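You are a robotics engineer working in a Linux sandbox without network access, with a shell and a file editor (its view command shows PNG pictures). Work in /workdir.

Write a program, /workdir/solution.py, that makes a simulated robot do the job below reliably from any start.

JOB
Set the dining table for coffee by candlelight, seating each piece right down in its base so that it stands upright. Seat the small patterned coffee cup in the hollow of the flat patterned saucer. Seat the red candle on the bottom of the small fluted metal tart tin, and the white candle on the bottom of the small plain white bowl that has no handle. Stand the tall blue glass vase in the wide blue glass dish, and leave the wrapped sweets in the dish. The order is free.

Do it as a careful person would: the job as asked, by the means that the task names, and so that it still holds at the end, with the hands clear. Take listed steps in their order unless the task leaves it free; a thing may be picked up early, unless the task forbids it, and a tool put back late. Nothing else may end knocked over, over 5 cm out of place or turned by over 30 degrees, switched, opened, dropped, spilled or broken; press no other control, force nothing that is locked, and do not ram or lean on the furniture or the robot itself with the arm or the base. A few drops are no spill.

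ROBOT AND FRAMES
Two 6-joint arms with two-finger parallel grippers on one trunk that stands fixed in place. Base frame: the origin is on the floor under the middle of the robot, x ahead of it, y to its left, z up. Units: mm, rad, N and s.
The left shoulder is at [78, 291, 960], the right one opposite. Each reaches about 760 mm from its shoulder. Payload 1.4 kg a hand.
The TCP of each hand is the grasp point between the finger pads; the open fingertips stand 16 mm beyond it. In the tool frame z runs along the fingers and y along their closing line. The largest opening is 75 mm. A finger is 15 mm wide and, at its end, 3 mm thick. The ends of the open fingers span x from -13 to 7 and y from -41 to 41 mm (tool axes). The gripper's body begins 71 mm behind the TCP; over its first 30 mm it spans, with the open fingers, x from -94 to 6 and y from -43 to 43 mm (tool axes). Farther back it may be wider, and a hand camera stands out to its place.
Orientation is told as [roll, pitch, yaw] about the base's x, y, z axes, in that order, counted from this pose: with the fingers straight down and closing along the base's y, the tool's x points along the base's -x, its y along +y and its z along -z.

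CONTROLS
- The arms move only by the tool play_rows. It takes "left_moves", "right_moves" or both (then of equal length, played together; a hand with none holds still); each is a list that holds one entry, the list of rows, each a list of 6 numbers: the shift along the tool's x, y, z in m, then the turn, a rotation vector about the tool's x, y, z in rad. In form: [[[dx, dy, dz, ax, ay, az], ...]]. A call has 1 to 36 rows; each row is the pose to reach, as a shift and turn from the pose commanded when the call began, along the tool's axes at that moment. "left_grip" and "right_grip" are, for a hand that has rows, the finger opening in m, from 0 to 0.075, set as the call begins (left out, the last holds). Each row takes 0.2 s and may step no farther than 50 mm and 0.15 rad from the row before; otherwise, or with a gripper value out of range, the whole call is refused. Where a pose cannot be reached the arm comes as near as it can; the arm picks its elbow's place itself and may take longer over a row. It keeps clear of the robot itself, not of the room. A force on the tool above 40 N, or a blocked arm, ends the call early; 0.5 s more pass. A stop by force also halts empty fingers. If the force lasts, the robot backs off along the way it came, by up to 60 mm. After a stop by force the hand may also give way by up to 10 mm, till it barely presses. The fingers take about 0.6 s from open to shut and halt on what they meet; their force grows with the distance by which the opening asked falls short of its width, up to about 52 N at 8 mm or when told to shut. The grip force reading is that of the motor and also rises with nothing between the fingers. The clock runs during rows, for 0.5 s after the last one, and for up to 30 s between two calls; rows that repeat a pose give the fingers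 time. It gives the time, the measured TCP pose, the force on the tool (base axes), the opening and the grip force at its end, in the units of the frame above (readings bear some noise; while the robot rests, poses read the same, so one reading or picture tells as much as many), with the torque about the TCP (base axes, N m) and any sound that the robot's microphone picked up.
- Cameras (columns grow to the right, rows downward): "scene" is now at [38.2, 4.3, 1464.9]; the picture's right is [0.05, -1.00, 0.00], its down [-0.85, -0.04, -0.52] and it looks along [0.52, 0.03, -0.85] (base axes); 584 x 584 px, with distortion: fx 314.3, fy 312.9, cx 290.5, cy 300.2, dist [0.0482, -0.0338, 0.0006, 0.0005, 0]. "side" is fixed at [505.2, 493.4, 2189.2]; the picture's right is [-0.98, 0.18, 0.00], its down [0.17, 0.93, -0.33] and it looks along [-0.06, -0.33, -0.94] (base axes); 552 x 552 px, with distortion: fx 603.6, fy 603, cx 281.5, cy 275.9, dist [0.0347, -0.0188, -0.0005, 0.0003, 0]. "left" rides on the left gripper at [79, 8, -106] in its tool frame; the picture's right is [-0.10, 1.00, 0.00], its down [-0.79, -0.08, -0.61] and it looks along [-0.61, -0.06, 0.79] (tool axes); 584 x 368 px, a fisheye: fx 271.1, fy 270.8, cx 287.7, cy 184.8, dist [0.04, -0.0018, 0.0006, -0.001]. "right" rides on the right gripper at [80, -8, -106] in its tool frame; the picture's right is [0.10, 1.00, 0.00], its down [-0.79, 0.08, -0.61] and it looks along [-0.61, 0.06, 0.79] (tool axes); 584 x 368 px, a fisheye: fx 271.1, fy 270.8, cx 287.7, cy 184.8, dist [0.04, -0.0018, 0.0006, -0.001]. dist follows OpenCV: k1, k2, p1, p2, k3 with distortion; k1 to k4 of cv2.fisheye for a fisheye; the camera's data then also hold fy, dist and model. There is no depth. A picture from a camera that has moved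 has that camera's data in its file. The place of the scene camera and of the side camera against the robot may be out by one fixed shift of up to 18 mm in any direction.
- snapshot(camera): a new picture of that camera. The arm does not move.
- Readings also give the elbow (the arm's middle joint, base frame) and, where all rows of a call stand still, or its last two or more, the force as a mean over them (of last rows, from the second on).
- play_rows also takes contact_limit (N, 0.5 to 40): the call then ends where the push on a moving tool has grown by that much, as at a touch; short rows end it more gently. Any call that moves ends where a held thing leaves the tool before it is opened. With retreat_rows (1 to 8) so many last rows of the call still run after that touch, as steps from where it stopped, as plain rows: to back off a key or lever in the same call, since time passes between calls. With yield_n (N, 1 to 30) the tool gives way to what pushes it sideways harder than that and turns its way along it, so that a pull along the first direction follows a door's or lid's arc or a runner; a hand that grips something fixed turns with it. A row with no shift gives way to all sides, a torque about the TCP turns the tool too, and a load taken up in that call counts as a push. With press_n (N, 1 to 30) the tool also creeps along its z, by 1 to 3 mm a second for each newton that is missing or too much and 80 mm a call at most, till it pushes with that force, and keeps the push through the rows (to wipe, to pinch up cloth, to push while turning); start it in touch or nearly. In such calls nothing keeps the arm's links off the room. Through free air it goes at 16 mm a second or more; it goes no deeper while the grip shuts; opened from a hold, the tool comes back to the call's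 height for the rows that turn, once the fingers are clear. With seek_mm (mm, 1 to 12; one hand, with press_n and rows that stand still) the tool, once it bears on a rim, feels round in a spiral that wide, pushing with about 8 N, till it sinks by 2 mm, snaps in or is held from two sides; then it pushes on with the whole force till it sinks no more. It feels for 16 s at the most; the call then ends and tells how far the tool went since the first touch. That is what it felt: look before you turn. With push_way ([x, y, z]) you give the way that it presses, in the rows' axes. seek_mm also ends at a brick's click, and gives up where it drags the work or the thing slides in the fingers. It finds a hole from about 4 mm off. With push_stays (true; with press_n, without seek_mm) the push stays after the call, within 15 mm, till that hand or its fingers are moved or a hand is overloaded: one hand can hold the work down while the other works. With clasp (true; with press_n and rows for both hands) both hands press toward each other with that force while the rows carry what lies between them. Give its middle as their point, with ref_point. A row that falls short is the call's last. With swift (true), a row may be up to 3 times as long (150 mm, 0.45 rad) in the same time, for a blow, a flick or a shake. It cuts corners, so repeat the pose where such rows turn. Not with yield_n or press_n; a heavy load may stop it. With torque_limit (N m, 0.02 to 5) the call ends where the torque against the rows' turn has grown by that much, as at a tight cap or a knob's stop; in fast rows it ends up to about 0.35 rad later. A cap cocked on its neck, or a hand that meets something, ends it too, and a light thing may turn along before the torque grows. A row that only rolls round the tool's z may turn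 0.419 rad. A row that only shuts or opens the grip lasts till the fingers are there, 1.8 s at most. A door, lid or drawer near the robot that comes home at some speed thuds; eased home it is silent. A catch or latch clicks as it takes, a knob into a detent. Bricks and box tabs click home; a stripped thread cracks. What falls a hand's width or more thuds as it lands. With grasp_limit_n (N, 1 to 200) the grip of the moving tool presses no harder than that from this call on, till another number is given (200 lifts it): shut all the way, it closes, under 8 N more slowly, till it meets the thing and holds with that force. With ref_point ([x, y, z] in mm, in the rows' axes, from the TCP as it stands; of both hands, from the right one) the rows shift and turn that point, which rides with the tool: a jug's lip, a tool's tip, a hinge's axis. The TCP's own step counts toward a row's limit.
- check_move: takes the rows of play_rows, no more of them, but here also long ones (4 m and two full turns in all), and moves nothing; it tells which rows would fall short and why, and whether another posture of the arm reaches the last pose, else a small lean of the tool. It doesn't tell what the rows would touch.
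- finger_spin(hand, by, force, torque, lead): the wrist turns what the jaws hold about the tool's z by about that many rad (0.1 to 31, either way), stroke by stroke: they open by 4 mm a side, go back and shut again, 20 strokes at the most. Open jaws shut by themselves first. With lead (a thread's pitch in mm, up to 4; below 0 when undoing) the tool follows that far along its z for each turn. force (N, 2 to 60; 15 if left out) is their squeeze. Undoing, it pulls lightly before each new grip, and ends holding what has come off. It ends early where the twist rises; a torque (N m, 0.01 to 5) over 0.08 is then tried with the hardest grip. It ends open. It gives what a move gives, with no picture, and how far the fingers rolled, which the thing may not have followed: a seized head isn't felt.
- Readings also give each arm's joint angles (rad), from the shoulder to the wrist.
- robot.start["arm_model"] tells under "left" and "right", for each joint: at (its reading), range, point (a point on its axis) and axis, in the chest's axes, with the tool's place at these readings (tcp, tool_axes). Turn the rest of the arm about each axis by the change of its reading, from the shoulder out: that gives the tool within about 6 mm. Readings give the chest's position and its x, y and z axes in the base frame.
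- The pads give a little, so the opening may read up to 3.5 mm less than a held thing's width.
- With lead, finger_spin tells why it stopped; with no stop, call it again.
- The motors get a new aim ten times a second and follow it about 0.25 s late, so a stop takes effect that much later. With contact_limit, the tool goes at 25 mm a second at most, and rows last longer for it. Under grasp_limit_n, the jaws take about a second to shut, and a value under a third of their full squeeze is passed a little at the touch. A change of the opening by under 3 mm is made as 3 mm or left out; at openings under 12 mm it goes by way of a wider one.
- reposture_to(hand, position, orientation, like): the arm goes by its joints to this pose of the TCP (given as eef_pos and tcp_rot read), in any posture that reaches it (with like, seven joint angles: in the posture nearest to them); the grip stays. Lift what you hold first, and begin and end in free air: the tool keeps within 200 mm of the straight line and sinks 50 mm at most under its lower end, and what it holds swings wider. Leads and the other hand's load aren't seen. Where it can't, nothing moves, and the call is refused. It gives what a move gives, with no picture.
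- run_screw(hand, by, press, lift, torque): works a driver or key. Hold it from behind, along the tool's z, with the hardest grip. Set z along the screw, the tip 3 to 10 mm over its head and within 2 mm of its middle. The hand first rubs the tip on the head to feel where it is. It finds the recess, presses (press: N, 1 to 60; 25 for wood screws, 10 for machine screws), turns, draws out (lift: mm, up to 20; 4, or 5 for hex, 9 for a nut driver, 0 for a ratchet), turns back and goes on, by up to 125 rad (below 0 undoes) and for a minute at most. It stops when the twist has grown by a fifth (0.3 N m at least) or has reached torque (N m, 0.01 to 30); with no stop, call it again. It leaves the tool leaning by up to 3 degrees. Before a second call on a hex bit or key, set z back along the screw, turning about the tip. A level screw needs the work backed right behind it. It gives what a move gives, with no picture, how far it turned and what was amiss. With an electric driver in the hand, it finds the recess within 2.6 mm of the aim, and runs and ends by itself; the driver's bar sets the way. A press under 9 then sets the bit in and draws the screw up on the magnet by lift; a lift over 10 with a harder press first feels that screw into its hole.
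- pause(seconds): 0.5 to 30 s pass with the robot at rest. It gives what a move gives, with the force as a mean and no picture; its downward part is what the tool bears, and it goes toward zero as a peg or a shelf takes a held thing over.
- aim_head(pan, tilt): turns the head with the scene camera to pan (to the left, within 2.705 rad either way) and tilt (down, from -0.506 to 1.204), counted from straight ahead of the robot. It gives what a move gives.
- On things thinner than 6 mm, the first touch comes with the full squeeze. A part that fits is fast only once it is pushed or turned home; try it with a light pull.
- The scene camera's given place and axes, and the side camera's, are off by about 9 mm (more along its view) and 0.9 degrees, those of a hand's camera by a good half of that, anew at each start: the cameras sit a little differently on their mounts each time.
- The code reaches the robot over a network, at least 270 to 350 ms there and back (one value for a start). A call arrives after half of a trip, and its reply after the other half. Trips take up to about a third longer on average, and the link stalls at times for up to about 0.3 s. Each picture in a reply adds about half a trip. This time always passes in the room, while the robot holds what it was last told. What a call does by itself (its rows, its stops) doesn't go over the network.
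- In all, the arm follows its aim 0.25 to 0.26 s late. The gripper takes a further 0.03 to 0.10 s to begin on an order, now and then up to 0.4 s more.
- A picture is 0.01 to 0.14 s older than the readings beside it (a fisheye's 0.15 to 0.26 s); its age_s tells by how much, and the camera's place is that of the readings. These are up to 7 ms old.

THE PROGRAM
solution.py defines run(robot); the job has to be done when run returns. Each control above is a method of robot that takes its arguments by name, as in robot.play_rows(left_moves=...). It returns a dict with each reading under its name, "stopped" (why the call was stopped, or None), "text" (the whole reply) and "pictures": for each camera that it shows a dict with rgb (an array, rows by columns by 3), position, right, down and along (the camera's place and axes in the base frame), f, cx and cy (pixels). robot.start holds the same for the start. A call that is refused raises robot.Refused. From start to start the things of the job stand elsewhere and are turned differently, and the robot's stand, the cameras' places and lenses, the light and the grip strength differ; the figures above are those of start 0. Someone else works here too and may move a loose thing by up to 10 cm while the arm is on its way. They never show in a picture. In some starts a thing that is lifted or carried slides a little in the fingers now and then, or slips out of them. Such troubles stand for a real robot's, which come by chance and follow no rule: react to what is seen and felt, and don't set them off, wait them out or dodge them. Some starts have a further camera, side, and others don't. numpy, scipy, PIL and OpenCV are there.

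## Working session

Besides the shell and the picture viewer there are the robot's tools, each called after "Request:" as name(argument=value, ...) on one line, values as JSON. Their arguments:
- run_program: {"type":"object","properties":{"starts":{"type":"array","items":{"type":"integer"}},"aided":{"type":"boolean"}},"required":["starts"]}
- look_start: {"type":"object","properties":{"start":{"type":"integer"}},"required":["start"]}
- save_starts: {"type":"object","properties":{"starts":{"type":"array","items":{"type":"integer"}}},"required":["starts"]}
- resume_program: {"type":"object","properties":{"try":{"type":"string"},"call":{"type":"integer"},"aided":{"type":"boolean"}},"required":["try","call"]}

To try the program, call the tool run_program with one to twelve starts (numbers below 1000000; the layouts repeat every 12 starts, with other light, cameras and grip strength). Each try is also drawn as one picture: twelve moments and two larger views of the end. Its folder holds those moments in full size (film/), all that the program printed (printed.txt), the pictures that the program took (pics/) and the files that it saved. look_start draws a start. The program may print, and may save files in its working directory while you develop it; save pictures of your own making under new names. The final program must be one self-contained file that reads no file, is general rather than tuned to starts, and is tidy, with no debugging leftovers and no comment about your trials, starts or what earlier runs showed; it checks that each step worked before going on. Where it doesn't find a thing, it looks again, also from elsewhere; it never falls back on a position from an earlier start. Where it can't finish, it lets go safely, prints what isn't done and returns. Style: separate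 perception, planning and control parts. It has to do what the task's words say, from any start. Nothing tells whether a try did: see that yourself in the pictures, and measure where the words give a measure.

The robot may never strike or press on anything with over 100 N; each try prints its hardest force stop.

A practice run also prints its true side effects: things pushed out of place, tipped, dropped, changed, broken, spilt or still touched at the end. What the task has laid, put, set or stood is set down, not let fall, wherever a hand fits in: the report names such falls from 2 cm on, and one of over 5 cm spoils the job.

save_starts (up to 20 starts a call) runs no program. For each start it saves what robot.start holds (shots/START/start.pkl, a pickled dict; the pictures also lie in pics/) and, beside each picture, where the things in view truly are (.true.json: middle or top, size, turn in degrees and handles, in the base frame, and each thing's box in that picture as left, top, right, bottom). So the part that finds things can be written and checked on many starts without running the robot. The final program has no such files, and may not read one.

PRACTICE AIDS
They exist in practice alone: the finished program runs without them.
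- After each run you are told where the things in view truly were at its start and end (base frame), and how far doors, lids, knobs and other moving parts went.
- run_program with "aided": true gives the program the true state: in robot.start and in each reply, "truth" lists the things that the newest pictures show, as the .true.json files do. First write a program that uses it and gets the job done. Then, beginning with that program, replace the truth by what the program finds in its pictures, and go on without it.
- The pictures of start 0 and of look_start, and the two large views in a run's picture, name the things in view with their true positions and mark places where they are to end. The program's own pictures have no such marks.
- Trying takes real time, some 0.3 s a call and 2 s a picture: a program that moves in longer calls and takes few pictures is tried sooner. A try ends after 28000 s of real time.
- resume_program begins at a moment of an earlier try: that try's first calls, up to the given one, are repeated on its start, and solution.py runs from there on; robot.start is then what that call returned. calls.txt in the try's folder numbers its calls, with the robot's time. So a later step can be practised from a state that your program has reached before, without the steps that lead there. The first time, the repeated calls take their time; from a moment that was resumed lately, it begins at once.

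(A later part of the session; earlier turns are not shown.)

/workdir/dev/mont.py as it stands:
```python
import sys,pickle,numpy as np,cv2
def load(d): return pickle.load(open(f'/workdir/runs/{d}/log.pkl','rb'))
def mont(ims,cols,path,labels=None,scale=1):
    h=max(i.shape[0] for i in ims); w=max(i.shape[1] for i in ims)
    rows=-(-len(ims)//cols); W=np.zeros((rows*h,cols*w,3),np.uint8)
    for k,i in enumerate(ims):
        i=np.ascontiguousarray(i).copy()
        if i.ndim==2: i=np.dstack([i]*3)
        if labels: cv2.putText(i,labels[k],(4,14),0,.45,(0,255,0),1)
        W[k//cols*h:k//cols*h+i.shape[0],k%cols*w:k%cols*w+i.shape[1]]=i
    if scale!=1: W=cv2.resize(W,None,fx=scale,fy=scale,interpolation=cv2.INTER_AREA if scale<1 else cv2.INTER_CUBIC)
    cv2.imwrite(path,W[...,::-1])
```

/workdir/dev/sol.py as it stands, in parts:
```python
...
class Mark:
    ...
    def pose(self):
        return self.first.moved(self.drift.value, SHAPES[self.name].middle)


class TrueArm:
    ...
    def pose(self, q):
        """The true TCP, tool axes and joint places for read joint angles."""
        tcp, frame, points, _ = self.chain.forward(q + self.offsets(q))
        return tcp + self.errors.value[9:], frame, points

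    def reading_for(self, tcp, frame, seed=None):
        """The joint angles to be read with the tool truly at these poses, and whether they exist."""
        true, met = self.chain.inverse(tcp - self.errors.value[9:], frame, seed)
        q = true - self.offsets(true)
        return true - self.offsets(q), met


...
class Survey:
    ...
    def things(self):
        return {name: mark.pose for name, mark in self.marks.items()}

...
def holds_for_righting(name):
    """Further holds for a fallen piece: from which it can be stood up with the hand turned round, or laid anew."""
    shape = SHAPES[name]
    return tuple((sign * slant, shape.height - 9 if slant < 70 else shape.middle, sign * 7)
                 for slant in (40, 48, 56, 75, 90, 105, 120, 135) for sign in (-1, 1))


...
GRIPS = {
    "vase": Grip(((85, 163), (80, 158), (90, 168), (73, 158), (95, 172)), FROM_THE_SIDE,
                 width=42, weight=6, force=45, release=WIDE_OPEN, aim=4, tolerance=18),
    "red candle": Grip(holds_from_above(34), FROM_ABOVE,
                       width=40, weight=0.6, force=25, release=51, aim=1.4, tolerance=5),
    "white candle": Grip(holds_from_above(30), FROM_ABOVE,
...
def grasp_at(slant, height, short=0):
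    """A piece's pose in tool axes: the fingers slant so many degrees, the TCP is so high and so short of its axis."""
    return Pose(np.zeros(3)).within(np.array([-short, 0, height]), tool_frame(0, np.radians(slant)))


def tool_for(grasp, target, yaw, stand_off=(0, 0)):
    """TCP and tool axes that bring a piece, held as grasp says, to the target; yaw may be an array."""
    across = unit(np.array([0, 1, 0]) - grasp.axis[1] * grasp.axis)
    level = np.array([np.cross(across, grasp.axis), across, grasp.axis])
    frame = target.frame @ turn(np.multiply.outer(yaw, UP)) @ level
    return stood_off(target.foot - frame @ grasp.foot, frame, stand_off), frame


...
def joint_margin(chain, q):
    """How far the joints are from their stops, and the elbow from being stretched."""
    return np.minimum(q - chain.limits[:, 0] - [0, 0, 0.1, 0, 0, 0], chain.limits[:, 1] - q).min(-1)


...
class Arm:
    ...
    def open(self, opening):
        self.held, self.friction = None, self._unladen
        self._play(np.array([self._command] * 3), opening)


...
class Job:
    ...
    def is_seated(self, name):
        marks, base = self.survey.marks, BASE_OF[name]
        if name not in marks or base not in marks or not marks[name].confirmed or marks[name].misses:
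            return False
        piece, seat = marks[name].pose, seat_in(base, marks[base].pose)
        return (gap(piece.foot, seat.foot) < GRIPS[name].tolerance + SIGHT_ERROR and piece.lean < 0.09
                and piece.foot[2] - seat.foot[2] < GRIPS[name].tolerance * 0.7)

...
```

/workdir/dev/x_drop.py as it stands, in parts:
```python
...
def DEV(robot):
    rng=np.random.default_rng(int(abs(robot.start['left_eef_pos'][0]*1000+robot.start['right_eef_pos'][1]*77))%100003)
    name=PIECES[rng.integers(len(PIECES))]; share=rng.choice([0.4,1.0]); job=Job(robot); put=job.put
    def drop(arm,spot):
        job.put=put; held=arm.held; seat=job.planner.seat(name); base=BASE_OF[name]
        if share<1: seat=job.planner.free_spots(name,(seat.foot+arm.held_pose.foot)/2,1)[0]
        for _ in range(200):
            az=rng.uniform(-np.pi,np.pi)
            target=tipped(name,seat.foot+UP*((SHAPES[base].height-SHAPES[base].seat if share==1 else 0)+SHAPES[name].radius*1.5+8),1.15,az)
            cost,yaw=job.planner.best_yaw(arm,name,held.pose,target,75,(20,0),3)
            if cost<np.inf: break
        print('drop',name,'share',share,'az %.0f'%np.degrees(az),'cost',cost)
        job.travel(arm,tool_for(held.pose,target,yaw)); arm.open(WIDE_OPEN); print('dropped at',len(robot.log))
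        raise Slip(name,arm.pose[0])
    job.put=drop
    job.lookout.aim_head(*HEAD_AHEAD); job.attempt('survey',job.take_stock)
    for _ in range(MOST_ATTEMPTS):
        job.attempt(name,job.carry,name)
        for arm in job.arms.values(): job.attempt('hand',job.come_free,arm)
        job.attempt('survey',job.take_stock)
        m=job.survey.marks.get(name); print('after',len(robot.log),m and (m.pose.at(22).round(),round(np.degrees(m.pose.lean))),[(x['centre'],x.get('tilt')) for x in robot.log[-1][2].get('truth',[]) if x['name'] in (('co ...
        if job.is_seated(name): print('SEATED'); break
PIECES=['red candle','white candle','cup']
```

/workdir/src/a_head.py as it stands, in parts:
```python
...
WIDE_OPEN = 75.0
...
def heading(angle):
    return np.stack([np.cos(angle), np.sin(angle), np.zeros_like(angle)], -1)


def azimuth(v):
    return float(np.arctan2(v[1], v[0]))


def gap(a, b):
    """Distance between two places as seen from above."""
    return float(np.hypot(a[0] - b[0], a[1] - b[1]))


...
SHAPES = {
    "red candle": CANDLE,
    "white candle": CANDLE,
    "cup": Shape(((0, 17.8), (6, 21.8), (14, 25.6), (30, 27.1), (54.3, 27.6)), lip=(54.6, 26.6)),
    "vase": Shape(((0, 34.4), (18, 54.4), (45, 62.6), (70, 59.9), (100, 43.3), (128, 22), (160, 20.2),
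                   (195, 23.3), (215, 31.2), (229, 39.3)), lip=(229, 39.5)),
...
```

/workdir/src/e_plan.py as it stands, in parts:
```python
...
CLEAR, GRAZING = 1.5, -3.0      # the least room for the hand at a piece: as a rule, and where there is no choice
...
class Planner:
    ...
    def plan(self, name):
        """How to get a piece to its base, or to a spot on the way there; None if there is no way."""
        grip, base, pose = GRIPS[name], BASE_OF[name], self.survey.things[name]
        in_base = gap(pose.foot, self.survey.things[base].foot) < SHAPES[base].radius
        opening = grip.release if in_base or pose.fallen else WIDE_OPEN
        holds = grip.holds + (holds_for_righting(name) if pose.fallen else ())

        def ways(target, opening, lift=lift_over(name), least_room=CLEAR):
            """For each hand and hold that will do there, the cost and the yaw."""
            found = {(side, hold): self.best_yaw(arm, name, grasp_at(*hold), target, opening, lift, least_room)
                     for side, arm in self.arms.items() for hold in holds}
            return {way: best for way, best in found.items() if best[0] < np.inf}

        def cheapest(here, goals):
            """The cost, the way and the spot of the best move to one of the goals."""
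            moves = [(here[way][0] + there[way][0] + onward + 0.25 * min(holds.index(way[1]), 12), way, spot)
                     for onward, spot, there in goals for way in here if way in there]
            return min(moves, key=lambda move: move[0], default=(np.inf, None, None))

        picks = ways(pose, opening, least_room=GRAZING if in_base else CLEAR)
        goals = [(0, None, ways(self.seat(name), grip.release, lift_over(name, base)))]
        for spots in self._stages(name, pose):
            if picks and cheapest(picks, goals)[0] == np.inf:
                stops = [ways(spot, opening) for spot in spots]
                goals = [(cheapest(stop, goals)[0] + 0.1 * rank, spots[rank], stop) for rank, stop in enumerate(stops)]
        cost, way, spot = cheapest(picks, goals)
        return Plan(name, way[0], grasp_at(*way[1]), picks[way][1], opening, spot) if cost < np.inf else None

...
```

```bash
cd /workdir/dev; export OMP_NUM_THREADS=1; cat > t32.py <<'EOF'
import sys; sys.argv=[sys.argv[0],sys.argv[1],sys.argv[2],'999',sys.argv[3]]
exec(open('t31.py').read())
P=job.planner; pose=job.survey.things[name]; arm=job.arms['right']; grip=GRIPS[name]
bearing=azimuth(pose.foot-arm.chain.pivot)
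for hold in grip.holds[6:]+holds_for_righting(name):
    g=grasp_at(*hold); yaw=np.radians(np.arange(-180,180,5))
    tcp,fr=tool_for(g,pose,yaw); tw=np.arccos(fr[:,:,1]@heading(bearing+np.pi/2)); tilt=fr[:,2,1]
    poses=[tool_for(g,pose,yaw,off) for off in ((28,0),(0,0),*grip.stand_offs)]
    q,met=arm.true.reading_for(*(np.array(p) for p in zip(*poses))); mg=np.where(met,joint_margin(arm.chain,q),-1).min(0)
    room=P.room(arm,q[1:],grip.release,job.survey.things).min(0).min(-1)
    ok=(mg>0.03)&(fr[:,2,2]<.2)
    i=np.argsort(-np.where(ok,room,-99))[:3]
    print(hold,[('tw%.0f tilt%.0f room%.1f'%(np.degrees(tw[k]),np.degrees(np.arcsin(tilt[k])),room[k])) for k in i if ok[k]])
EOF
python3 t32.py 014_start72 cup 34; python3 t32.py 014_start80 "white candle" 33
```

```text
cup: it has slipped out of the fingers
cup: no hand can take it to its base
end
(46, 37, 5) ['tw120 tilt34 room-13.6', 'tw118 tilt39 room-17.0', 'tw115 tilt44 room-20.1']
(50, 37, 6) ['tw120 tilt34 room-6.4', 'tw118 tilt39 room-10.2', 'tw115 tilt44 room-13.9']
(53, 37, 7) ['tw118 tilt39 room-6.2', 'tw115 tilt44 room-9.0', 'tw113 tilt49 room-12.9']
(56, 37, 7) ['tw118 tilt39 room-6.4', 'tw115 tilt44 room-8.4', 'tw113 tilt49 room-10.2']
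(59, 37.5, 7) ['tw115 tilt44 room-8.5', 'tw113 tilt49 room-10.2', 'tw110 tilt54 room-11.7']
(62, 40.5, 7) ['tw115 tilt44 room-8.3', 'tw113 tilt49 room-10.1', 'tw110 tilt54 room-11.5']
(-40, 45.3, -7) ['tw57 tilt-29 room-1.9', 'tw55 tilt-24 room-3.2', 'tw60 tilt-34 room-4.5']
(40, 45.3, 7) ['tw123 tilt29 room-17.6', 'tw120 tilt34 room-20.8', 'tw118 tilt39 room-23.7']
(-48, 45.3, -7) ['tw55 tilt-24 room-2.1', 'tw57 tilt-29 room-2.5', 'tw54 tilt-19 room-3.2']
(48, 45.3, 7) ['tw123 tilt29 room-4.3', 'tw120 tilt34 room-8.2', 'tw118 tilt39 room-11.8']
(-56, 45.3, -7) ['tw57 tilt-29 room-2.8', 'tw55 tilt-24 room-3.0', 'tw54 tilt-19 room-4.0']
(56, 45.3, 7) ['tw118 tilt39 room-5.8', 'tw115 tilt44 room-7.8', 'tw113 tilt49 room-9.6']
(-75, 27.15, -7) ['tw57 tilt-29 room-3.8', 'tw55 tilt-24 room-4.7', 'tw60 tilt-34 room-6.4']
(75, 27.15, 7) ['tw104 tilt64 room-16.0', 'tw100 tilt69 room-17.0', 'tw97 tilt73 room-18.4']
(-90, 27.15, -7) ['tw57 tilt-29 room-2.4', 'tw55 tilt-24 room-3.5', 'tw54 tilt-19 room-4.4']
(90, 27.15, 7) ['tw94 tilt78 room-25.8']
(-105, 27.15, -7) ['tw54 tilt-19 room-10.0', 'tw67 tilt-49 room-11.0', 'tw70 tilt-54 room-12.5']
(105, 27.15, 7) []
(-120, 27.15, -7) ['tw65 tilt-44 room-18.0', 'tw67 tilt-49 room-20.3', 'tw70 tilt-54 room-24.8']
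(120, 27.15, 7) []
(-135, 27.15, -7) []
(135, 27.15, 7) []
white candle: it has slipped out of the fingers
white candle: no hand can take it to its base
end
(46, 30, 5) ['tw119 tilt-14 room-11.6', 'tw120 tilt1 room-12.0', 'tw118 tilt-19 room-12.1']
(50, 30, 6) ['tw120 tilt1 room-3.0', 'tw120 tilt-4 room-7.0', 'tw120 tilt-9 room-10.0']
(53, 31.5, 7) ['tw120 tilt1 room-2.9', 'tw120 tilt-4 room-2.9', 'tw120 tilt-9 room-4.0']
(56, 34.5, 7) ['tw120 tilt-4 room-2.5', 'tw120 tilt-9 room-2.5', 'tw119 tilt-14 room-2.9']
(59, 37.5, 7) ['tw118 tilt-19 room-0.5', 'tw120 tilt-4 room-2.5', 'tw120 tilt-9 room-2.5']
(62, 40.5, 7) ['tw119 tilt-14 room-0.5', 'tw120 tilt-4 room-2.5', 'tw120 tilt-9 room-2.5']
(-40, 35.2, -7) ['tw71 tilt49 room-18.0', 'tw73 tilt54 room-18.0', 'tw75 tilt59 room-18.0']
(40, 35.2, 7) ['tw119 tilt-14 room-18.0', 'tw120 tilt-9 room-18.1', 'tw120 tilt-4 room-18.9']
(-48, 35.2, -7) ['tw67 tilt39 room-7.0', 'tw69 tilt44 room-8.5', 'tw66 tilt34 room-9.0']
(48, 35.2, 7) ['tw120 tilt1 room-7.0', 'tw120 tilt-4 room-9.4', 'tw117 tilt-24 room-9.7']
(-56, 35.2, -7) ['tw60 tilt9 room-2.5', 'tw60 tilt4 room-2.5', 'tw62 tilt19 room-2.5']
(56, 35.2, 7) ['tw119 tilt-14 room-2.5', 'tw120 tilt-4 room-2.5', 'tw120 tilt-9 room-2.9']
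(-75, 22.1, -7) ['tw62 tilt19 room-0.5', 'tw61 tilt14 room-0.5', 'tw63 tilt24 room-2.5']
(75, 22.1, 7) ['tw111 tilt-44 room-7.1', 'tw109 tilt-49 room-8.2', 'tw107 tilt-54 room-9.1']
(-90, 22.1, -7) ['tw63 tilt24 room-1.2', 'tw62 tilt19 room-2.5', 'tw64 tilt29 room-3.2']
(90, 22.1, 7) ['tw103 tilt-64 room-11.8', 'tw100 tilt-69 room-12.2', 'tw98 tilt-74 room-19.0']
(-105, 22.1, -7) ['tw66 tilt34 room-4.5', 'tw67 tilt39 room-5.9', 'tw69 tilt44 room-7.1']
(105, 22.1, 7) ['tw95 tilt-79 room-20.5', 'tw93 tilt-84 room-27.5']
(-120, 22.1, -7) ['tw73 tilt54 room-14.0', 'tw75 tilt59 room-17.8', 'tw77 tilt64 room-21.3']
(120, 22.1, 7) ['tw90 tilt-89 room-34.6']
(-135, 22.1, -7) []
(135, 22.1, 7) []
```

```bash
cd /workdir; python3 - <<'EOF'
def sub(p,a,b):
    s=open(p).read(); assert s.count(a)==1,(p,a,s.count(a)); open(p,'w').write(s.replace(a,b))
sub('src/e_plan.py','''        in_base = gap(pose.foot, self.survey.things[base].foot) < SHAPES[base].radius
        opening = grip.release if in_base or pose.fallen else WIDE_OPEN
''','''        cramped = pose.fallen or gap(pose.foot, self.survey.things[base].foot) < SHAPES[base].radius
        opening = grip.release if cramped else WIDE_OPEN
''')
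sub('src/e_plan.py','least_room=GRAZING if in_base else CLEAR','least_room=GRAZING if cramped else CLEAR')
sub('dev/x_drop.py',"        if job.is_seated(name): print('SEATED'); break","        if job.is_seated(name): print('SEATED'); break\n        if _>=3 and len(robot.log)<75: break")
EOF
dev/build.sh dev dev/x_drop.py
```

```text
2090 solution.py
```

Request:
run_program(starts=[72,73,80,76,77,79,81,82,83], aided=true)

```text
start 72: the program ran to its end; ended at 249 s after 100 calls; force stops 0; side effects: none; picture: runs/015_start72/film.png
truly, at the start (base frame, mm): votive candle middle [518.0, -375.0, 839.0], turned 74.0 degrees; grounds cup top [627.0, -339.0, 825.0], turned 157.0 degrees; coffee cup middle [470.0, -160.0, 843.0], turned -90.0 degrees; coffee saucer top [490.0, -280.0, 822.0], turned -90.0 degrees; votive candle middle [488.0, 400.0, 839.0], turned 100.0 degrees; tart tin top [470.0, 300.0, 820.0], turned -90.0 degrees; blue glass vase middle [636.0, 422.0, 931.0], turned 76.0 degrees; blue dish top [640.0, 50.0, 822.0], turned -90.0 degrees; coffee saucer middle [490.0, -280.0, 825.0], turned -90.0 degrees; tart tin middle [470.0, 300.0, 830.0], turned -90.0 degrees; wrapped sweet middle [571.0, 52.0, 829.0], turned -92.0 degrees; wrapped sweet middle [584.0, 90.0, 829.0], turned -126.0 degrees; wrapped sweet middle [616.0, 115.0, 829.0], turned -160.0 degrees; grounds cup middle [627.0, -339.0, 835.0], turned 157.0 degrees; blue glass dish middle [640.0, 50.0, 846.0], turned -90.0 degrees; wrapped sweet middle [669.0, -13.0, 829.0], turned 25.0 degrees
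truly, at the end (base frame, mm): votive candle middle [518.0, -375.0, 839.0], turned 74.0 degrees; grounds cup top [627.0, -339.0, 825.0], turned 157.0 degrees; coffee cup middle [500.0, -286.0, 849.0], turned -46.0 degrees; coffee saucer top [487.0, -278.0, 822.0], turned -93.0 degrees; votive candle middle [488.0, 400.0, 839.0], turned 100.0 degrees; tart tin top [470.0, 300.0, 820.0], turned -90.0 degrees; blue glass vase middle [636.0, 422.0, 931.0], turned 76.0 degrees; blue dish top [640.0, 50.0, 822.0], turned -90.0 degrees; tart tin middle [470.0, 300.0, 830.0], turned -90.0 degrees; coffee saucer middle [487.0, -278.0, 825.0], turned -93.0 degrees
drop cup share 0.4 az -105 cost 6.9435627572670064
dropped at 24
[24] cup: it has slipped out of the fingers
after 29 (array([ 527., -182.,  842.]), 85) [([513.0, -190.0, 845.0], 86)]
[48] cup: the saucer is not to be seen
after 65 (array([ 499., -117.,  838.]), 0) [([504.0, -131.0, 843.0], 0)]
[69] cup: it has been moved
after 71 (array([ 586., -156.,  838.]), 0) [([589.0, -171.0, 843.0], 0)]
after 101 (array([ 499., -273.,  844.]), 0) [([500.0, -286.0, 849.0], 0)]
SEATED
calls 101 cpu 46 real 1422

start 73: the program ran to its end; ended at 184 s after 77 calls; force stops 0; side effects: none; picture: runs/015_start73/film.png
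truly, at the start (base frame, mm): votive candle middle [420.0, -479.0, 839.0], turned -171.0 degrees; grounds cup top [646.0, -195.0, 825.0], turned 169.0 degrees; coffee cup middle [483.0, -234.0, 843.0], turned 124.0 degrees; coffee saucer top [522.0, -368.0, 822.0], turned -79.0 degrees; votive candle middle [577.0, 460.0, 839.0], turned -27.0 degrees; tart tin top [531.0, 334.0, 820.0], turned 78.0 degrees; blue glass vase middle [681.0, 333.0, 931.0], turned 148.0 degrees; blue dish top [640.0, 50.0, 822.0], turned -90.0 degrees; coffee saucer middle [522.0, -368.0, 825.0], turned -79.0 degrees; wrapped sweet middle [571.0, 52.0, 829.0], turned -92.0 degrees; wrapped sweet middle [584.0, 91.0, 829.0], turned -126.0 degrees; wrapped sweet middle [616.0, 115.0, 829.0], turned -160.0 degrees; tart tin middle [531.0, 334.0, 830.0], turned 78.0 degrees; blue glass dish middle [640.0, 50.0, 846.0], turned -90.0 degrees
truly, at the end (base frame, mm): votive candle middle [420.0, -479.0, 839.0], turned -171.0 degrees; grounds cup top [646.0, -195.0, 825.0], turned 169.0 degrees; coffee cup middle [483.0, -234.0, 843.0], turned 124.0 degrees; coffee saucer top [522.0, -368.0, 822.0], turned -79.0 degrees; votive candle middle [536.0, 336.0, 843.0], turned -28.0 degrees; tart tin top [534.0, 336.0, 820.0], turned 82.0 degrees; blue glass vase middle [681.0, 333.0, 931.0], turned 148.0 degrees; blue dish top [640.0, 50.0, 822.0], turned -90.0 degrees; coffee saucer middle [522.0, -368.0, 825.0], turned -79.0 degrees; tart tin middle [534.0, 336.0, 829.0], turned 82.0 degrees
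drop red candle share 1.0 az 138 cost 6.572632944187473
dropped at 24
[24] red candle: it has slipped out of the fingers
after 29 (array([514., 339., 838.]), 0) [([420.0, -479.0, 839.0], 0), ([531.0, 333.0, 843.0], 83)]
after 78 (array([523., 337., 844.]), 2) [([420.0, -479.0, 839.0], 0), ([536.0, 336.0, 843.0], 0)]
SEATED
calls 78 cpu 39 real 702

start 80: the program ran to its end; ended at 344 s after 145 calls; force stops 0; side effects: grounds cup was pushed out of place; picture: runs/015_start80/film.png
truly, at the start (base frame, mm): votive candle middle [581.0, -442.0, 839.0], turned 15.0 degrees; grounds cup top [656.0, -345.0, 825.0], turned 93.0 degrees; coffee cup middle [558.0, -229.0, 843.0], turned 177.0 degrees; coffee saucer top [513.0, -339.0, 822.0], turned 87.0 degrees; votive candle middle [590.0, 445.0, 839.0], turned 63.0 degrees; tart tin top [509.0, 283.0, 820.0], turned -85.0 degrees; blue glass vase middle [735.0, 389.0, 931.0], turned 72.0 degrees; blue dish top [690.0, 0.0, 822.0], turned -90.0 degrees; coffee saucer middle [513.0, -339.0, 825.0], turned 87.0 degrees; tart tin middle [509.0, 283.0, 830.0], turned -85.0 degrees; wrapped sweet middle [621.0, 2.0, 829.0], turned -92.0 degrees; wrapped sweet middle [634.0, 40.0, 829.0], turned -126.0 degrees
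truly, at the end (base frame, mm): votive candle middle [486.0, -264.0, 848.0], turned -50.0 degrees; grounds cup top [486.0, -264.0, 825.0], turned -76.0 degrees; coffee cup middle [558.0, -273.0, 841.0], turned -88.0 degrees; coffee saucer top [513.0, -340.0, 822.0], turned 88.0 degrees; votive candle middle [590.0, 445.0, 839.0], turned 63.0 degrees; tart tin top [509.0, 283.0, 820.0], turned -85.0 degrees; blue glass vase middle [735.0, 389.0, 931.0], turned 72.0 degrees; blue dish top [690.0, 0.0, 822.0], turned -90.0 degrees; coffee saucer middle [513.0, -340.0, 825.0], turned 88.0 degrees; tart tin middle [509.0, 283.0, 830.0], turned -85.0 degrees; grounds cup middle [486.0, -264.0, 834.0], turned -76.0 degrees
drop white candle share 0.4 az 110 cost 6.338864405609955
dropped at 23
[23] white candle: it has slipped out of the fingers
after 28 (array([ 624., -387.,  839.]), 93) [([625.0, -397.0, 836.0], 90), ([590.0, 445.0, 839.0], 0)]
[51] white candle: the hand does not get round it
after 57 (array([ 618., -396.,  835.]), 93) [([615.0, -403.0, 836.0], 90), ([590.0, 445.0, 839.0], 0)]
after 98 (array([ 504., -200.,  838.]), 0) [([509.0, -199.0, 839.0], 0), ([590.0, 445.0, 839.0], 0)]
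[114] white candle: the hand does not get round it
after 119 (array([ 504., -198.,  838.]), 0) [([509.0, -199.0, 839.0], 0), ([590.0, 445.0, 839.0], 0)]
after 146 (array([ 479., -263.,  848.]), 0) [([486.0, -264.0, 848.0], 0), ([590.0, 445.0, 839.0], 0)]
SEATED
calls 146 cpu 64 real 1936

start 76: the program ran to its end; ended at 160 s after 60 calls; force stops 0; side effects: none; picture: runs/015_start76/film.png
truly, at the start (base frame, mm): votive candle middle [549.0, -409.0, 839.0], turned -94.0 degrees; grounds cup top [737.0, -174.0, 825.0], turned -168.0 degrees; coffee cup middle [441.0, -11.0, 843.0], turned 170.0 degrees; coffee saucer top [506.0, -237.0, 822.0], turned -94.0 degrees; votive candle middle [505.0, 509.0, 839.0], turned -112.0 degrees; tart tin top [463.0, 326.0, 820.0], turned -6.0 degrees; blue glass vase middle [636.0, 512.0, 931.0], turned -43.0 degrees; blue dish top [731.0, 121.0, 822.0], turned -101.0 degrees; tart tin middle [463.0, 326.0, 830.0], turned -6.0 degrees; coffee saucer middle [506.0, -237.0, 825.0], turned -94.0 degrees; wrapped sweet middle [664.0, 136.0, 829.0], turned -103.0 degrees; wrapped sweet middle [684.0, 171.0, 829.0], turned -137.0 degrees
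truly, at the end (base frame, mm): votive candle middle [549.0, -409.0, 839.0], turned -94.0 degrees; grounds cup top [737.0, -174.0, 825.0], turned -168.0 degrees; coffee cup middle [502.0, -233.0, 849.0], turned 140.0 degrees; coffee saucer top [506.0, -237.0, 822.0], turned -94.0 degrees; votive candle middle [505.0, 509.0, 839.0], turned -112.0 degrees; tart tin top [463.0, 326.0, 820.0], turned -6.0 degrees; blue glass vase middle [636.0, 512.0, 931.0], turned -43.0 degrees; blue dish top [731.0, 121.0, 822.0], turned -101.0 degrees; tart tin middle [463.0, 326.0, 830.0], turned -6.0 degrees; coffee saucer middle [506.0, -237.0, 825.0], turned -94.0 degrees
drop cup share 0.4 az 131 cost 5.960379501267257
dropped at 24
[24] cup: it has slipped out of the fingers
after 29 (array([ 478., -120.,  838.]), 0) [([447.0, -133.0, 845.0], 86)]
after 61 (array([ 517., -237.,  844.]), 0) [([502.0, -233.0, 849.0], 0)]
SEATED
calls 61 cpu 34 real 837

start 77: the program ran to its end; ended at 252 s after 112 calls; force stops 0; side effects: none; picture: runs/015_start77/film.png
truly, at the start (base frame, mm): votive candle middle [595.0, -465.0, 839.0], turned -177.0 degrees; grounds cup top [737.0, -300.0, 825.0], turned -167.0 degrees; coffee cup middle [467.0, -277.0, 843.0], turned 11.0 degrees; coffee saucer top [484.0, -395.0, 822.0], turned 177.0 degrees; votive candle middle [482.0, 389.0, 839.0], turned -22.0 degrees; tart tin top [491.0, 208.0, 820.0], turned 92.0 degrees; blue glass vase middle [689.0, 229.0, 931.0], turned -153.0 degrees; blue dish top [640.0, -50.0, 822.0], turned -90.0 degrees; coffee saucer middle [484.0, -395.0, 825.0], turned 177.0 degrees; tart tin middle [491.0, 208.0, 830.0], turned 92.0 degrees; wrapped sweet middle [571.0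, -48.0, 829.0], turned -92.0 degrees; wrapped sweet middle [584.0, -10.0, 829.0], turned -126.0 degrees; wrapped sweet middle [616.0, 15.0, 829.0], turned -160.0 degrees; blue glass dish middle [640.0, -50.0, 846.0], turned -90.0 degrees
truly, at the end (base frame, mm): votive candle middle [595.0, -465.0, 839.0], turned -177.0 degrees; grounds cup top [737.0, -300.0, 825.0], turned -167.0 degrees; coffee cup middle [496.0, -393.0, 849.0], turned 9.0 degrees; coffee saucer top [485.0, -395.0, 822.0], turned 179.0 degrees; votive candle middle [482.0, 389.0, 839.0], turned -22.0 degrees; tart tin top [491.0, 208.0, 820.0], turned 92.0 degrees; blue glass vase middle [689.0, 229.0, 931.0], turned -153.0 degrees; blue dish top [640.0, -50.0, 822.0], turned -90.0 degrees; coffee saucer middle [485.0, -395.0, 825.0], turned 179.0 degrees; tart tin middle [491.0, 208.0, 830.0], turned 92.0 degrees
drop cup share 0.4 az -76 cost 5.339690777932139
dropped at 24
[24] cup: it has slipped out of the fingers
after 29 (array([ 456., -291.,  833.]), 34) [([452.0, -289.0, 837.0], 86)]
[46] cup: it has slipped out of the fingers
after 51 (array([ 509., -388.,  840.]), 63) [([506.0, -373.0, 847.0], 65)]
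[75] cup: the right hand cannot reach there
after 89 (array([ 484., -300.,  838.]), 0) [([484.0, -290.0, 843.0], 0)]
after 113 (array([ 492., -397.,  844.]), 1) [([496.0, -393.0, 849.0], 0)]
SEATED
calls 113 cpu 54 real 1398

start 79: the program ran to its end; ended at 250 s after 118 calls; force stops 0; side effects: none; picture: runs/015_start79/film.png
truly, at the start (base frame, mm): votive candle middle [538.0, -423.0, 839.0], turned -6.0 degrees; grounds cup top [721.0, -204.0, 825.0], turned -126.0 degrees; coffee cup middle [470.0, -160.0, 843.0], turned -90.0 degrees; coffee saucer top [457.0, -304.0, 822.0], turned -125.0 degrees; votive candle middle [488.0, 385.0, 839.0], turned 1.0 degrees; tart tin top [470.0, 300.0, 820.0], turned -90.0 degrees; blue glass vase middle [657.0, 398.0, 931.0], turned 142.0 degrees; blue dish top [640.0, 50.0, 822.0], turned -90.0 degrees; coffee saucer middle [457.0, -304.0, 825.0], turned -125.0 degrees; tart tin middle [470.0, 300.0, 830.0], turned -90.0 degrees; wrapped sweet middle [571.0, 52.0, 829.0], turned -92.0 degrees; wrapped sweet middle [584.0, 90.0, 829.0], turned -126.0 degrees; wrapped sweet middle [616.0, 115.0, 829.0], turned -160.0 degrees; blue glass dish middle [640.0, 50.0, 846.0], turned -90.0 degrees
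truly, at the end (base frame, mm): votive candle middle [538.0, -423.0, 839.0], turned -6.0 degrees; grounds cup top [721.0, -204.0, 825.0], turned -126.0 degrees; coffee cup middle [470.0, -160.0, 843.0], turned -90.0 degrees; coffee saucer top [457.0, -304.0, 822.0], turned -125.0 degrees; votive candle middle [478.0, 298.0, 843.0], turned 14.0 degrees; tart tin top [477.0, 299.0, 820.0], turned -98.0 degrees; blue glass vase middle [657.0, 398.0, 931.0], turned 142.0 degrees; blue dish top [640.0, 50.0, 822.0], turned -90.0 degrees; coffee saucer middle [457.0, -304.0, 825.0], turned -125.0 degrees; tart tin middle [477.0, 299.0, 829.0], turned -98.0 degrees
drop red candle share 1.0 az 76 cost 3.9296493474175755
dropped at 22
[22] red candle: it has slipped out of the fingers
after 27 (array([475., 300., 839.]), 56) [([538.0, -423.0, 839.0], 0), ([474.0, 302.0, 848.0], 63)]
[71] red candle: it does not settle in its place
after 86 (array([510., 238., 838.]), 0) [([538.0, -423.0, 839.0], 0), ([520.0, 242.0, 839.0], 0)]
after 119 (array([467., 295., 842.]), 1) [([538.0, -423.0, 839.0], 0), ([478.0, 298.0, 843.0], 0)]
SEATED
calls 119 cpu 45 real 993

start 81: the program ran to its end; ended at 118 s after 38 calls; force stops 0; side effects: coffee saucer was pushed out of place; picture: runs/015_start81/film.png
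truly, at the start (base frame, mm): votive candle middle [501.0, -493.0, 839.0], turned -130.0 degrees; grounds cup top [742.0, -268.0, 825.0], turned 97.0 degrees; coffee cup middle [494.0, -180.0, 843.0], turned -7.0 degrees; coffee saucer top [592.0, -304.0, 822.0], turned 91.0 degrees; votive candle middle [492.0, 391.0, 839.0], turned 9.0 degrees; tart tin top [459.0, 314.0, 820.0], turned 177.0 degrees; blue glass vase middle [626.0, 378.0, 931.0], turned -55.0 degrees; blue dish top [640.0, 50.0, 822.0], turned -90.0 degrees; tart tin middle [459.0, 314.0, 830.0], turned 177.0 degrees; wrapped sweet middle [571.0, 52.0, 829.0], turned -92.0 degrees; wrapped sweet middle [584.0, 91.0, 829.0], turned -126.0 degrees; wrapped sweet middle [616.0, 115.0, 829.0], turned -160.0 degrees; coffee saucer middle [592.0, -304.0, 825.0], turned 91.0 degrees; blue glass dish middle [640.0, 50.0, 846.0], turned -90.0 degrees
truly, at the end (base frame, mm): votive candle middle [735.0, -277.0, 854.0], turned -116.0 degrees; grounds cup top [743.0, -271.0, 825.0], turned 91.0 degrees; coffee cup middle [521.0, -154.0, 837.0], turned -4.0 degrees; coffee saucer top [634.0, -256.0, 822.0], turned 123.0 degrees; votive candle middle [492.0, 391.0, 839.0], turned 9.0 degrees; tart tin top [459.0, 314.0, 820.0], turned 177.0 degrees; blue glass vase middle [626.0, 378.0, 931.0], turned -55.0 degrees; blue dish top [640.0, 50.0, 822.0], turned -90.0 degrees; tart tin middle [459.0, 314.0, 830.0], turned 177.0 degrees
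drop white candle share 1.0 az 124 cost inf
dropped at 22
[22] white candle: it has slipped out of the fingers
after 27 (array([ 763., -286.,  835.]), 66) [([735.0, -277.0, 854.0], 58), ([492.0, 391.0, 839.0], 0)]
[29] white candle: no hand can take it to its base
after 31 (array([ 750., -273.,  833.]), 143) [([735.0, -277.0, 854.0], 58), ([492.0, 391.0, 839.0], 0)]
[33] white candle: no hand can take it to its base
after 35 (array([ 742., -267.,  847.]), 128) [([735.0, -277.0, 854.0], 58), ([492.0, 391.0, 839.0], 0)]
[37] white candle: no hand can take it to its base
after 39 (array([ 742., -267.,  847.]), 127) [([735.0, -277.0, 854.0], 58), ([492.0, 391.0, 839.0], 0)]
calls 39 cpu 29 real 663

start 82: the program ran to its end; ended at 309 s after 123 calls; force stops 0; side effects: none; picture: runs/015_start82/film.png
truly, at the start (base frame, mm): votive candle middle [566.0, -474.0, 839.0], turned 109.0 degrees; grounds cup top [657.0, -230.0, 825.0], turned 179.0 degrees; coffee cup middle [470.0, -160.0, 843.0], turned -90.0 degrees; coffee saucer top [439.0, -285.0, 822.0], turned -123.0 degrees; votive candle middle [477.0, 386.0, 839.0], turned -46.0 degrees; tart tin top [480.0, 293.0, 820.0], turned 70.0 degrees; blue glass vase middle [633.0, 380.0, 931.0], turned 32.0 degrees; blue dish top [640.0, 50.0, 822.0], turned -90.0 degrees; coffee saucer middle [439.0, -285.0, 825.0], turned -123.0 degrees; tart tin middle [480.0, 293.0, 830.0], turned 70.0 degrees; wrapped sweet middle [571.0, 52.0, 829.0], turned -92.0 degrees; wrapped sweet middle [584.0, 90.0, 829.0], turned -126.0 degrees; wrapped sweet middle [616.0, 115.0, 829.0], turned -160.0 degrees; blue glass dish middle [640.0, 50.0, 846.0], turned -90.0 degrees
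truly, at the end (base frame, mm): votive candle middle [658.0, -230.0, 848.0], turned -129.0 degrees; grounds cup top [657.0, -230.0, 825.0], turned 179.0 degrees; coffee cup middle [470.0, -160.0, 843.0], turned -90.0 degrees; coffee saucer top [439.0, -285.0, 822.0], turned -123.0 degrees; votive candle middle [477.0, 386.0, 839.0], turned -46.0 degrees; tart tin top [480.0, 293.0, 820.0], turned 70.0 degrees; blue glass vase middle [633.0, 380.0, 931.0], turned 32.0 degrees; blue dish top [640.0, 50.0, 822.0], turned -90.0 degrees; coffee saucer middle [439.0, -285.0, 825.0], turned -123.0 degrees; tart tin middle [480.0, 293.0, 830.0], turned 70.0 degrees
drop white candle share 1.0 az 138 cost 6.314102599867452
dropped at 25
[25] white candle: it has slipped out of the fingers
after 30 (array([ 675., -229.,  832.]), 35) [([657.0, -231.0, 845.0], 90), ([477.0, 386.0, 839.0], 0)]
after 64 (array([ 483., -364.,  835.]), 90) [([482.0, -367.0, 836.0], 90), ([477.0, 386.0, 839.0], 0)]
after 97 (array([ 502., -338.,  838.]), 0) [([502.0, -342.0, 839.0], 0), ([477.0, 386.0, 839.0], 0)]
after 124 (array([ 658., -226.,  846.]), 0) [([658.0, -230.0, 848.0], 0), ([477.0, 386.0, 839.0], 0)]
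SEATED
calls 124 cpu 74 real 1175

start 83: the program ran to its end; ended at 151 s after 62 calls; force stops 0; side effects: none; picture: runs/015_start83/film.png
truly, at the start (base frame, mm): votive candle middle [411.0, -499.0, 839.0], turned 121.0 degrees; grounds cup top [653.0, -227.0, 825.0], turned 49.0 degrees; coffee cup middle [470.0, -160.0, 843.0], turned -90.0 degrees; coffee saucer top [446.0, -285.0, 822.0], turned 86.0 degrees; votive candle middle [502.0, 423.0, 839.0], turned 129.0 degrees; tart tin top [473.0, 325.0, 820.0], turned -6.0 degrees; blue glass vase middle [664.0, 427.0, 931.0], turned -78.0 degrees; blue dish top [640.0, 50.0, 822.0], turned -90.0 degrees; coffee saucer middle [446.0, -285.0, 825.0], turned 86.0 degrees; tart tin middle [473.0, 325.0, 830.0], turned -6.0 degrees; wrapped sweet middle [571.0, 52.0, 829.0], turned -92.0 degrees; wrapped sweet middle [584.0, 90.0, 829.0], turned -126.0 degrees; wrapped sweet middle [616.0, 115.0, 829.0], turned -160.0 degrees; blue glass dish middle [640.0, 50.0, 846.0], turned -90.0 degrees
truly, at the end (base frame, mm): votive candle middle [411.0, -499.0, 839.0], turned 121.0 degrees; grounds cup top [653.0, -227.0, 825.0], turned 49.0 degrees; coffee cup middle [441.0, -288.0, 849.0], turned -163.0 degrees; coffee saucer top [446.0, -285.0, 822.0], turned 86.0 degrees; votive candle middle [502.0, 423.0, 839.0], turned 129.0 degrees; tart tin top [473.0, 325.0, 820.0], turned -6.0 degrees; blue glass vase middle [664.0, 427.0, 931.0], turned -78.0 degrees; blue dish top [640.0, 50.0, 822.0], turned -90.0 degrees; tart tin middle [473.0, 325.0, 830.0], turned -6.0 degrees; coffee saucer middle [446.0, -285.0, 825.0], turned 86.0 degrees
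drop cup share 1.0 az -83 cost 5.085983218555118
dropped at 23
[23] cup: it has slipped out of the fingers
after 28 (array([ 469., -282.,  843.]), 30) [([453.0, -288.0, 858.0], 73)]
after 63 (array([ 454., -283.,  844.]), 0) [([441.0, -288.0, 849.0], 0)]
SEATED
calls 63 cpu 33 real 796
```

```bash
cd /workdir/dev; export OMP_NUM_THREADS=1; python3 - <<'EOF'
from lib import *
L=load('015_start80'); old={}
for i,(n,k,r,t) in enumerate(L):
    ch=[]
    for x in r.get('truth') or []:
        if x['name'] in('grounds cup','coffee cup','votive candle') and 'centre' in x and x['centre'][1]<60:
            v=(tuple(int(c) for c in x['centre']),x.get('tilt'))
            if old.get(x['name'])!=v: ch.append((x['name'][:7],v))
            old[x['name']]=v
    if ch and i>22: print(i,n,t[-32:],np.round(r.get('right_eef_pos',0)),np.round(np.degrees(r.get('right_tcp_rot',0))),r.get('right_width'),*ch)
EOF
```

```text
39 play_rows tempt>go>carry>pick>reach>follow [ 618. -386.  853.] [ -2. -51. -49.] 50.8 ('votive ', ((623, -398, 836), 90)) ('grounds', ((655, -347, 836), 4))
40 play_rows tempt>go>carry>pick>reach>follow [ 619. -387.  853.] [ -3. -51. -48.] 50.8 ('votive ', ((624, -399, 836), 90)) ('grounds', ((656, -348, 837), 7))
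41 play_rows tempt>go>carry>pick>reach>follow [ 619. -387.  852.] [ -2. -51. -49.] 51.1 ('grounds', ((656, -349, 837), 8))
43 play_rows tempt>go>carry>pick>reach>follow [ 620. -387.  853.] [ -2. -51. -49.] 51.1 ('votive ', ((625, -400, 836), 90)) ('grounds', ((656, -349, 837), 9))
45 play_rows tempt>go>carry>pick>reach>follow [ 619. -388.  851.] [ -2. -51. -49.] 51.1 ('votive ', ((624, -400, 836), 90)) ('grounds', ((656, -350, 837), 9))
47 play_rows tempt>go>carry>pick>reach>follow [ 616. -387.  851.] [ -2. -51. -49.] 51.1 ('votive ', ((622, -401, 836), 90)) ('grounds', ((655, -350, 837), 8))
48 play_rows tempt>go>carry>pick>reach>follow [ 615. -387.  850.] [ -3. -50. -49.] 51.1 ('grounds', ((655, -351, 837), 7))
52 play_rows >come_free>back_off>reach>follow [ 598. -381.  877.] [ -7. -48. -45.] 50.8 ('votive ', ((615, -403, 836), 90)) ('grounds', ((648, -355, 835), 0))
71 play_rows tempt>go>carry>pick>reach>follow [ 604. -396.  850.] [ 25. -49. -62.] 50.8 ('votive ', ((614, -403, 836), 90)) ('grounds', ((648, -355, 834), 0))
72 snapshot attempt>go>carry>pick>check>look 0 0.0 None ('grounds', ((648, -355, 835), 0))
73 play_rows raced>attempt>go>carry>pick>shut [ 605. -395.  851.] [ 25. -49. -63.] 43.7 ('votive ', ((615, -403, 836), 90)) ('grounds', ((650, -358, 835), 2))
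75 play_rows tempt>go>carry>pick>reach>follow [ 597. -394.  868.] [ 23. -47. -61.] 43.7 ('votive ', ((606, -402, 852), 88)) ('grounds', ((641, -357, 849), 5))
76 play_rows tempt>go>carry>pick>reach>follow [ 606. -396.  882.] [ 26. -48. -63.] 43.7 ('votive ', ((615, -403, 866), 90)) ('grounds', ((650, -358, 864), 3))
77 snapshot raced>attempt>go>carry>pick>look 0 0.0 None ('votive ', ((616, -403, 866), 90))
78 play_rows o>carry>put>travel>follow>follow [ 500. -262.  921.] [-29. -19.  29.] 43.5 ('votive ', ((507, -271, 905), 65)) ('coffee ', ((545, -223, 842), 41)) ('grounds', ((480, -236, 870), 55))
79 play_rows o>carry>put>travel>follow>follow [ 502. -188.  892.] [ -1.  40. 114.] 43.5 ('votive ', ((508, -203, 876), 2)) ('coffee ', ((546, -221, 842), 43)) ('grounds', ((466, -241, 882), 90))
81 play_rows ttempt>go>carry>put>reach>follow [ 504. -192.  889.] [ -2.  42. 114.] 43.5 ('votive ', ((509, -205, 875), 2)) ('coffee ', ((548, -224, 842), 43)) ('grounds', ((468, -242, 881), 93))
82 play_rows ttempt>go>carry>put>reach>follow [ 503. -190.  887.] [ -1.  43. 114.] 43.5 ('votive ', ((509, -204, 875), 2)) ('coffee ', ((548, -224, 842), 44))
83 play_rows ttempt>go>carry>put>reach>follow [ 504. -190.  886.] [ -1.  43. 115.] 43.5 ('votive ', ((510, -204, 874), 3)) ('coffee ', ((549, -224, 842), 44)) ('grounds', ((469, -242, 880), 94))
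85 play_rows ttempt>go>carry>put>reach>follow [ 498. -193.  864.] [  3.  41. 117.] 43.5 ('votive ', ((504, -207, 851), 3)) ('coffee ', ((554, -216, 837), 86)) ('grounds', ((463, -244, 860), 90))
87 play_rows arry>put>touch_down>reach>follow [ 499. -194.  863.] [  3.  42. 118.] 43.5 ('votive ', ((505, -209, 851), 4)) ('grounds', ((464, -247, 858), 87))
89 play_rows aced>attempt>go>carry>put>let_go [ 498. -194.  867.] [  4.  43. 119.] 43.5 ('votive ', ((504, -209, 851), 4)) ('grounds', ((464, -248, 858), 87))
90 play_rows attempt>go>carry>put>let_go>open [ 498. -195.  866.] [  4.  42. 119.] 51.3 ('votive ', ((507, -209, 839), 0)) ('grounds', ((472, -256, 842), 44))
91 play_rows >carry>put>back_off>reach>follow [ 501. -203.  911.] [  5.  42. 119.] 51.3 ('votive ', ((509, -199, 839), 0)) ('grounds', ((487, -262, 835), 0))
102 play_rows tempt>go>carry>pick>reach>follow [ 241. -482. 1030.] [ -2. -12. -38.] 75.0 ('coffee ', ((559, -226, 837), 86))
103 play_rows tempt>go>carry>pick>reach>follow [ 241. -482. 1030.] [ -2. -12. -38.] 75.0 ('coffee ', ((559, -228, 837), 86))
106 play_rows tempt>go>carry>pick>reach>follow [ 241. -483. 1031.] [ -2. -12. -38.] 75.0 ('coffee ', ((559, -234, 837), 86))
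107 play_rows tempt>go>carry>pick>reach>follow [ 241. -483. 1031.] [ -2. -12. -38.] 75.0 ('coffee ', ((559, -235, 838), 86))
108 play_rows tempt>go>carry>pick>reach>follow [ 241. -483. 1031.] [ -2. -12. -38.] 75.0 ('coffee ', ((559, -234, 839), 86))
110 play_rows tempt>go>carry>pick>reach>follow [ 241. -483. 1031.] [ -2. -12. -38.] 75.0 ('coffee ', ((559, -244, 837), 86)) ('grounds', ((487, -263, 835), 0))
123 play_rows tempt>go>carry>pick>reach>follow [ 518. -186.  848.] [ -3. -24.  58.] 75.0 ('coffee ', ((558, -267, 843), 86)) ('grounds', ((486, -264, 835), 0))
124 play_rows tempt>go>carry>pick>reach>follow [ 506. -197.  839.] [ -1. -22.  56.] 75.0 ('coffee ', ((558, -273, 841), 86))
129 play_rows tempt>go>carry>pick>reach>follow [ 510. -197.  872.] [ -2. -22.  56.] 38.9 ('votive ', ((508, -199, 864), 0))
131 play_rows tempt>go>carry>put>travel>follow [ 488. -262.  909.] [ -2. -23.   8.] 38.9 ('votive ', ((486, -261, 900), 0))
132 snapshot >put>look_at_held><genexpr>>look 0 0.0 None ('votive ', ((485, -262, 899), 0))
133 play_rows ttempt>go>carry>put>reach>follow [ 488. -264.  865.] [ -2. -23.   8.] 38.9 ('votive ', ((486, -263, 858), 0))
135 play_rows arry>put>touch_down>reach>follow [ 487. -265.  855.] [ -2. -23.   8.] 38.9 ('votive ', ((485, -264, 848), 0)) ('grounds', ((486, -264, 834), 0))
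138 play_rows attempt>go>carry>put>let_go>open [ 487. -265.  856.] [ -2. -23.   8.] 50.8 ('votive ', ((486, -264, 848), 0))
```

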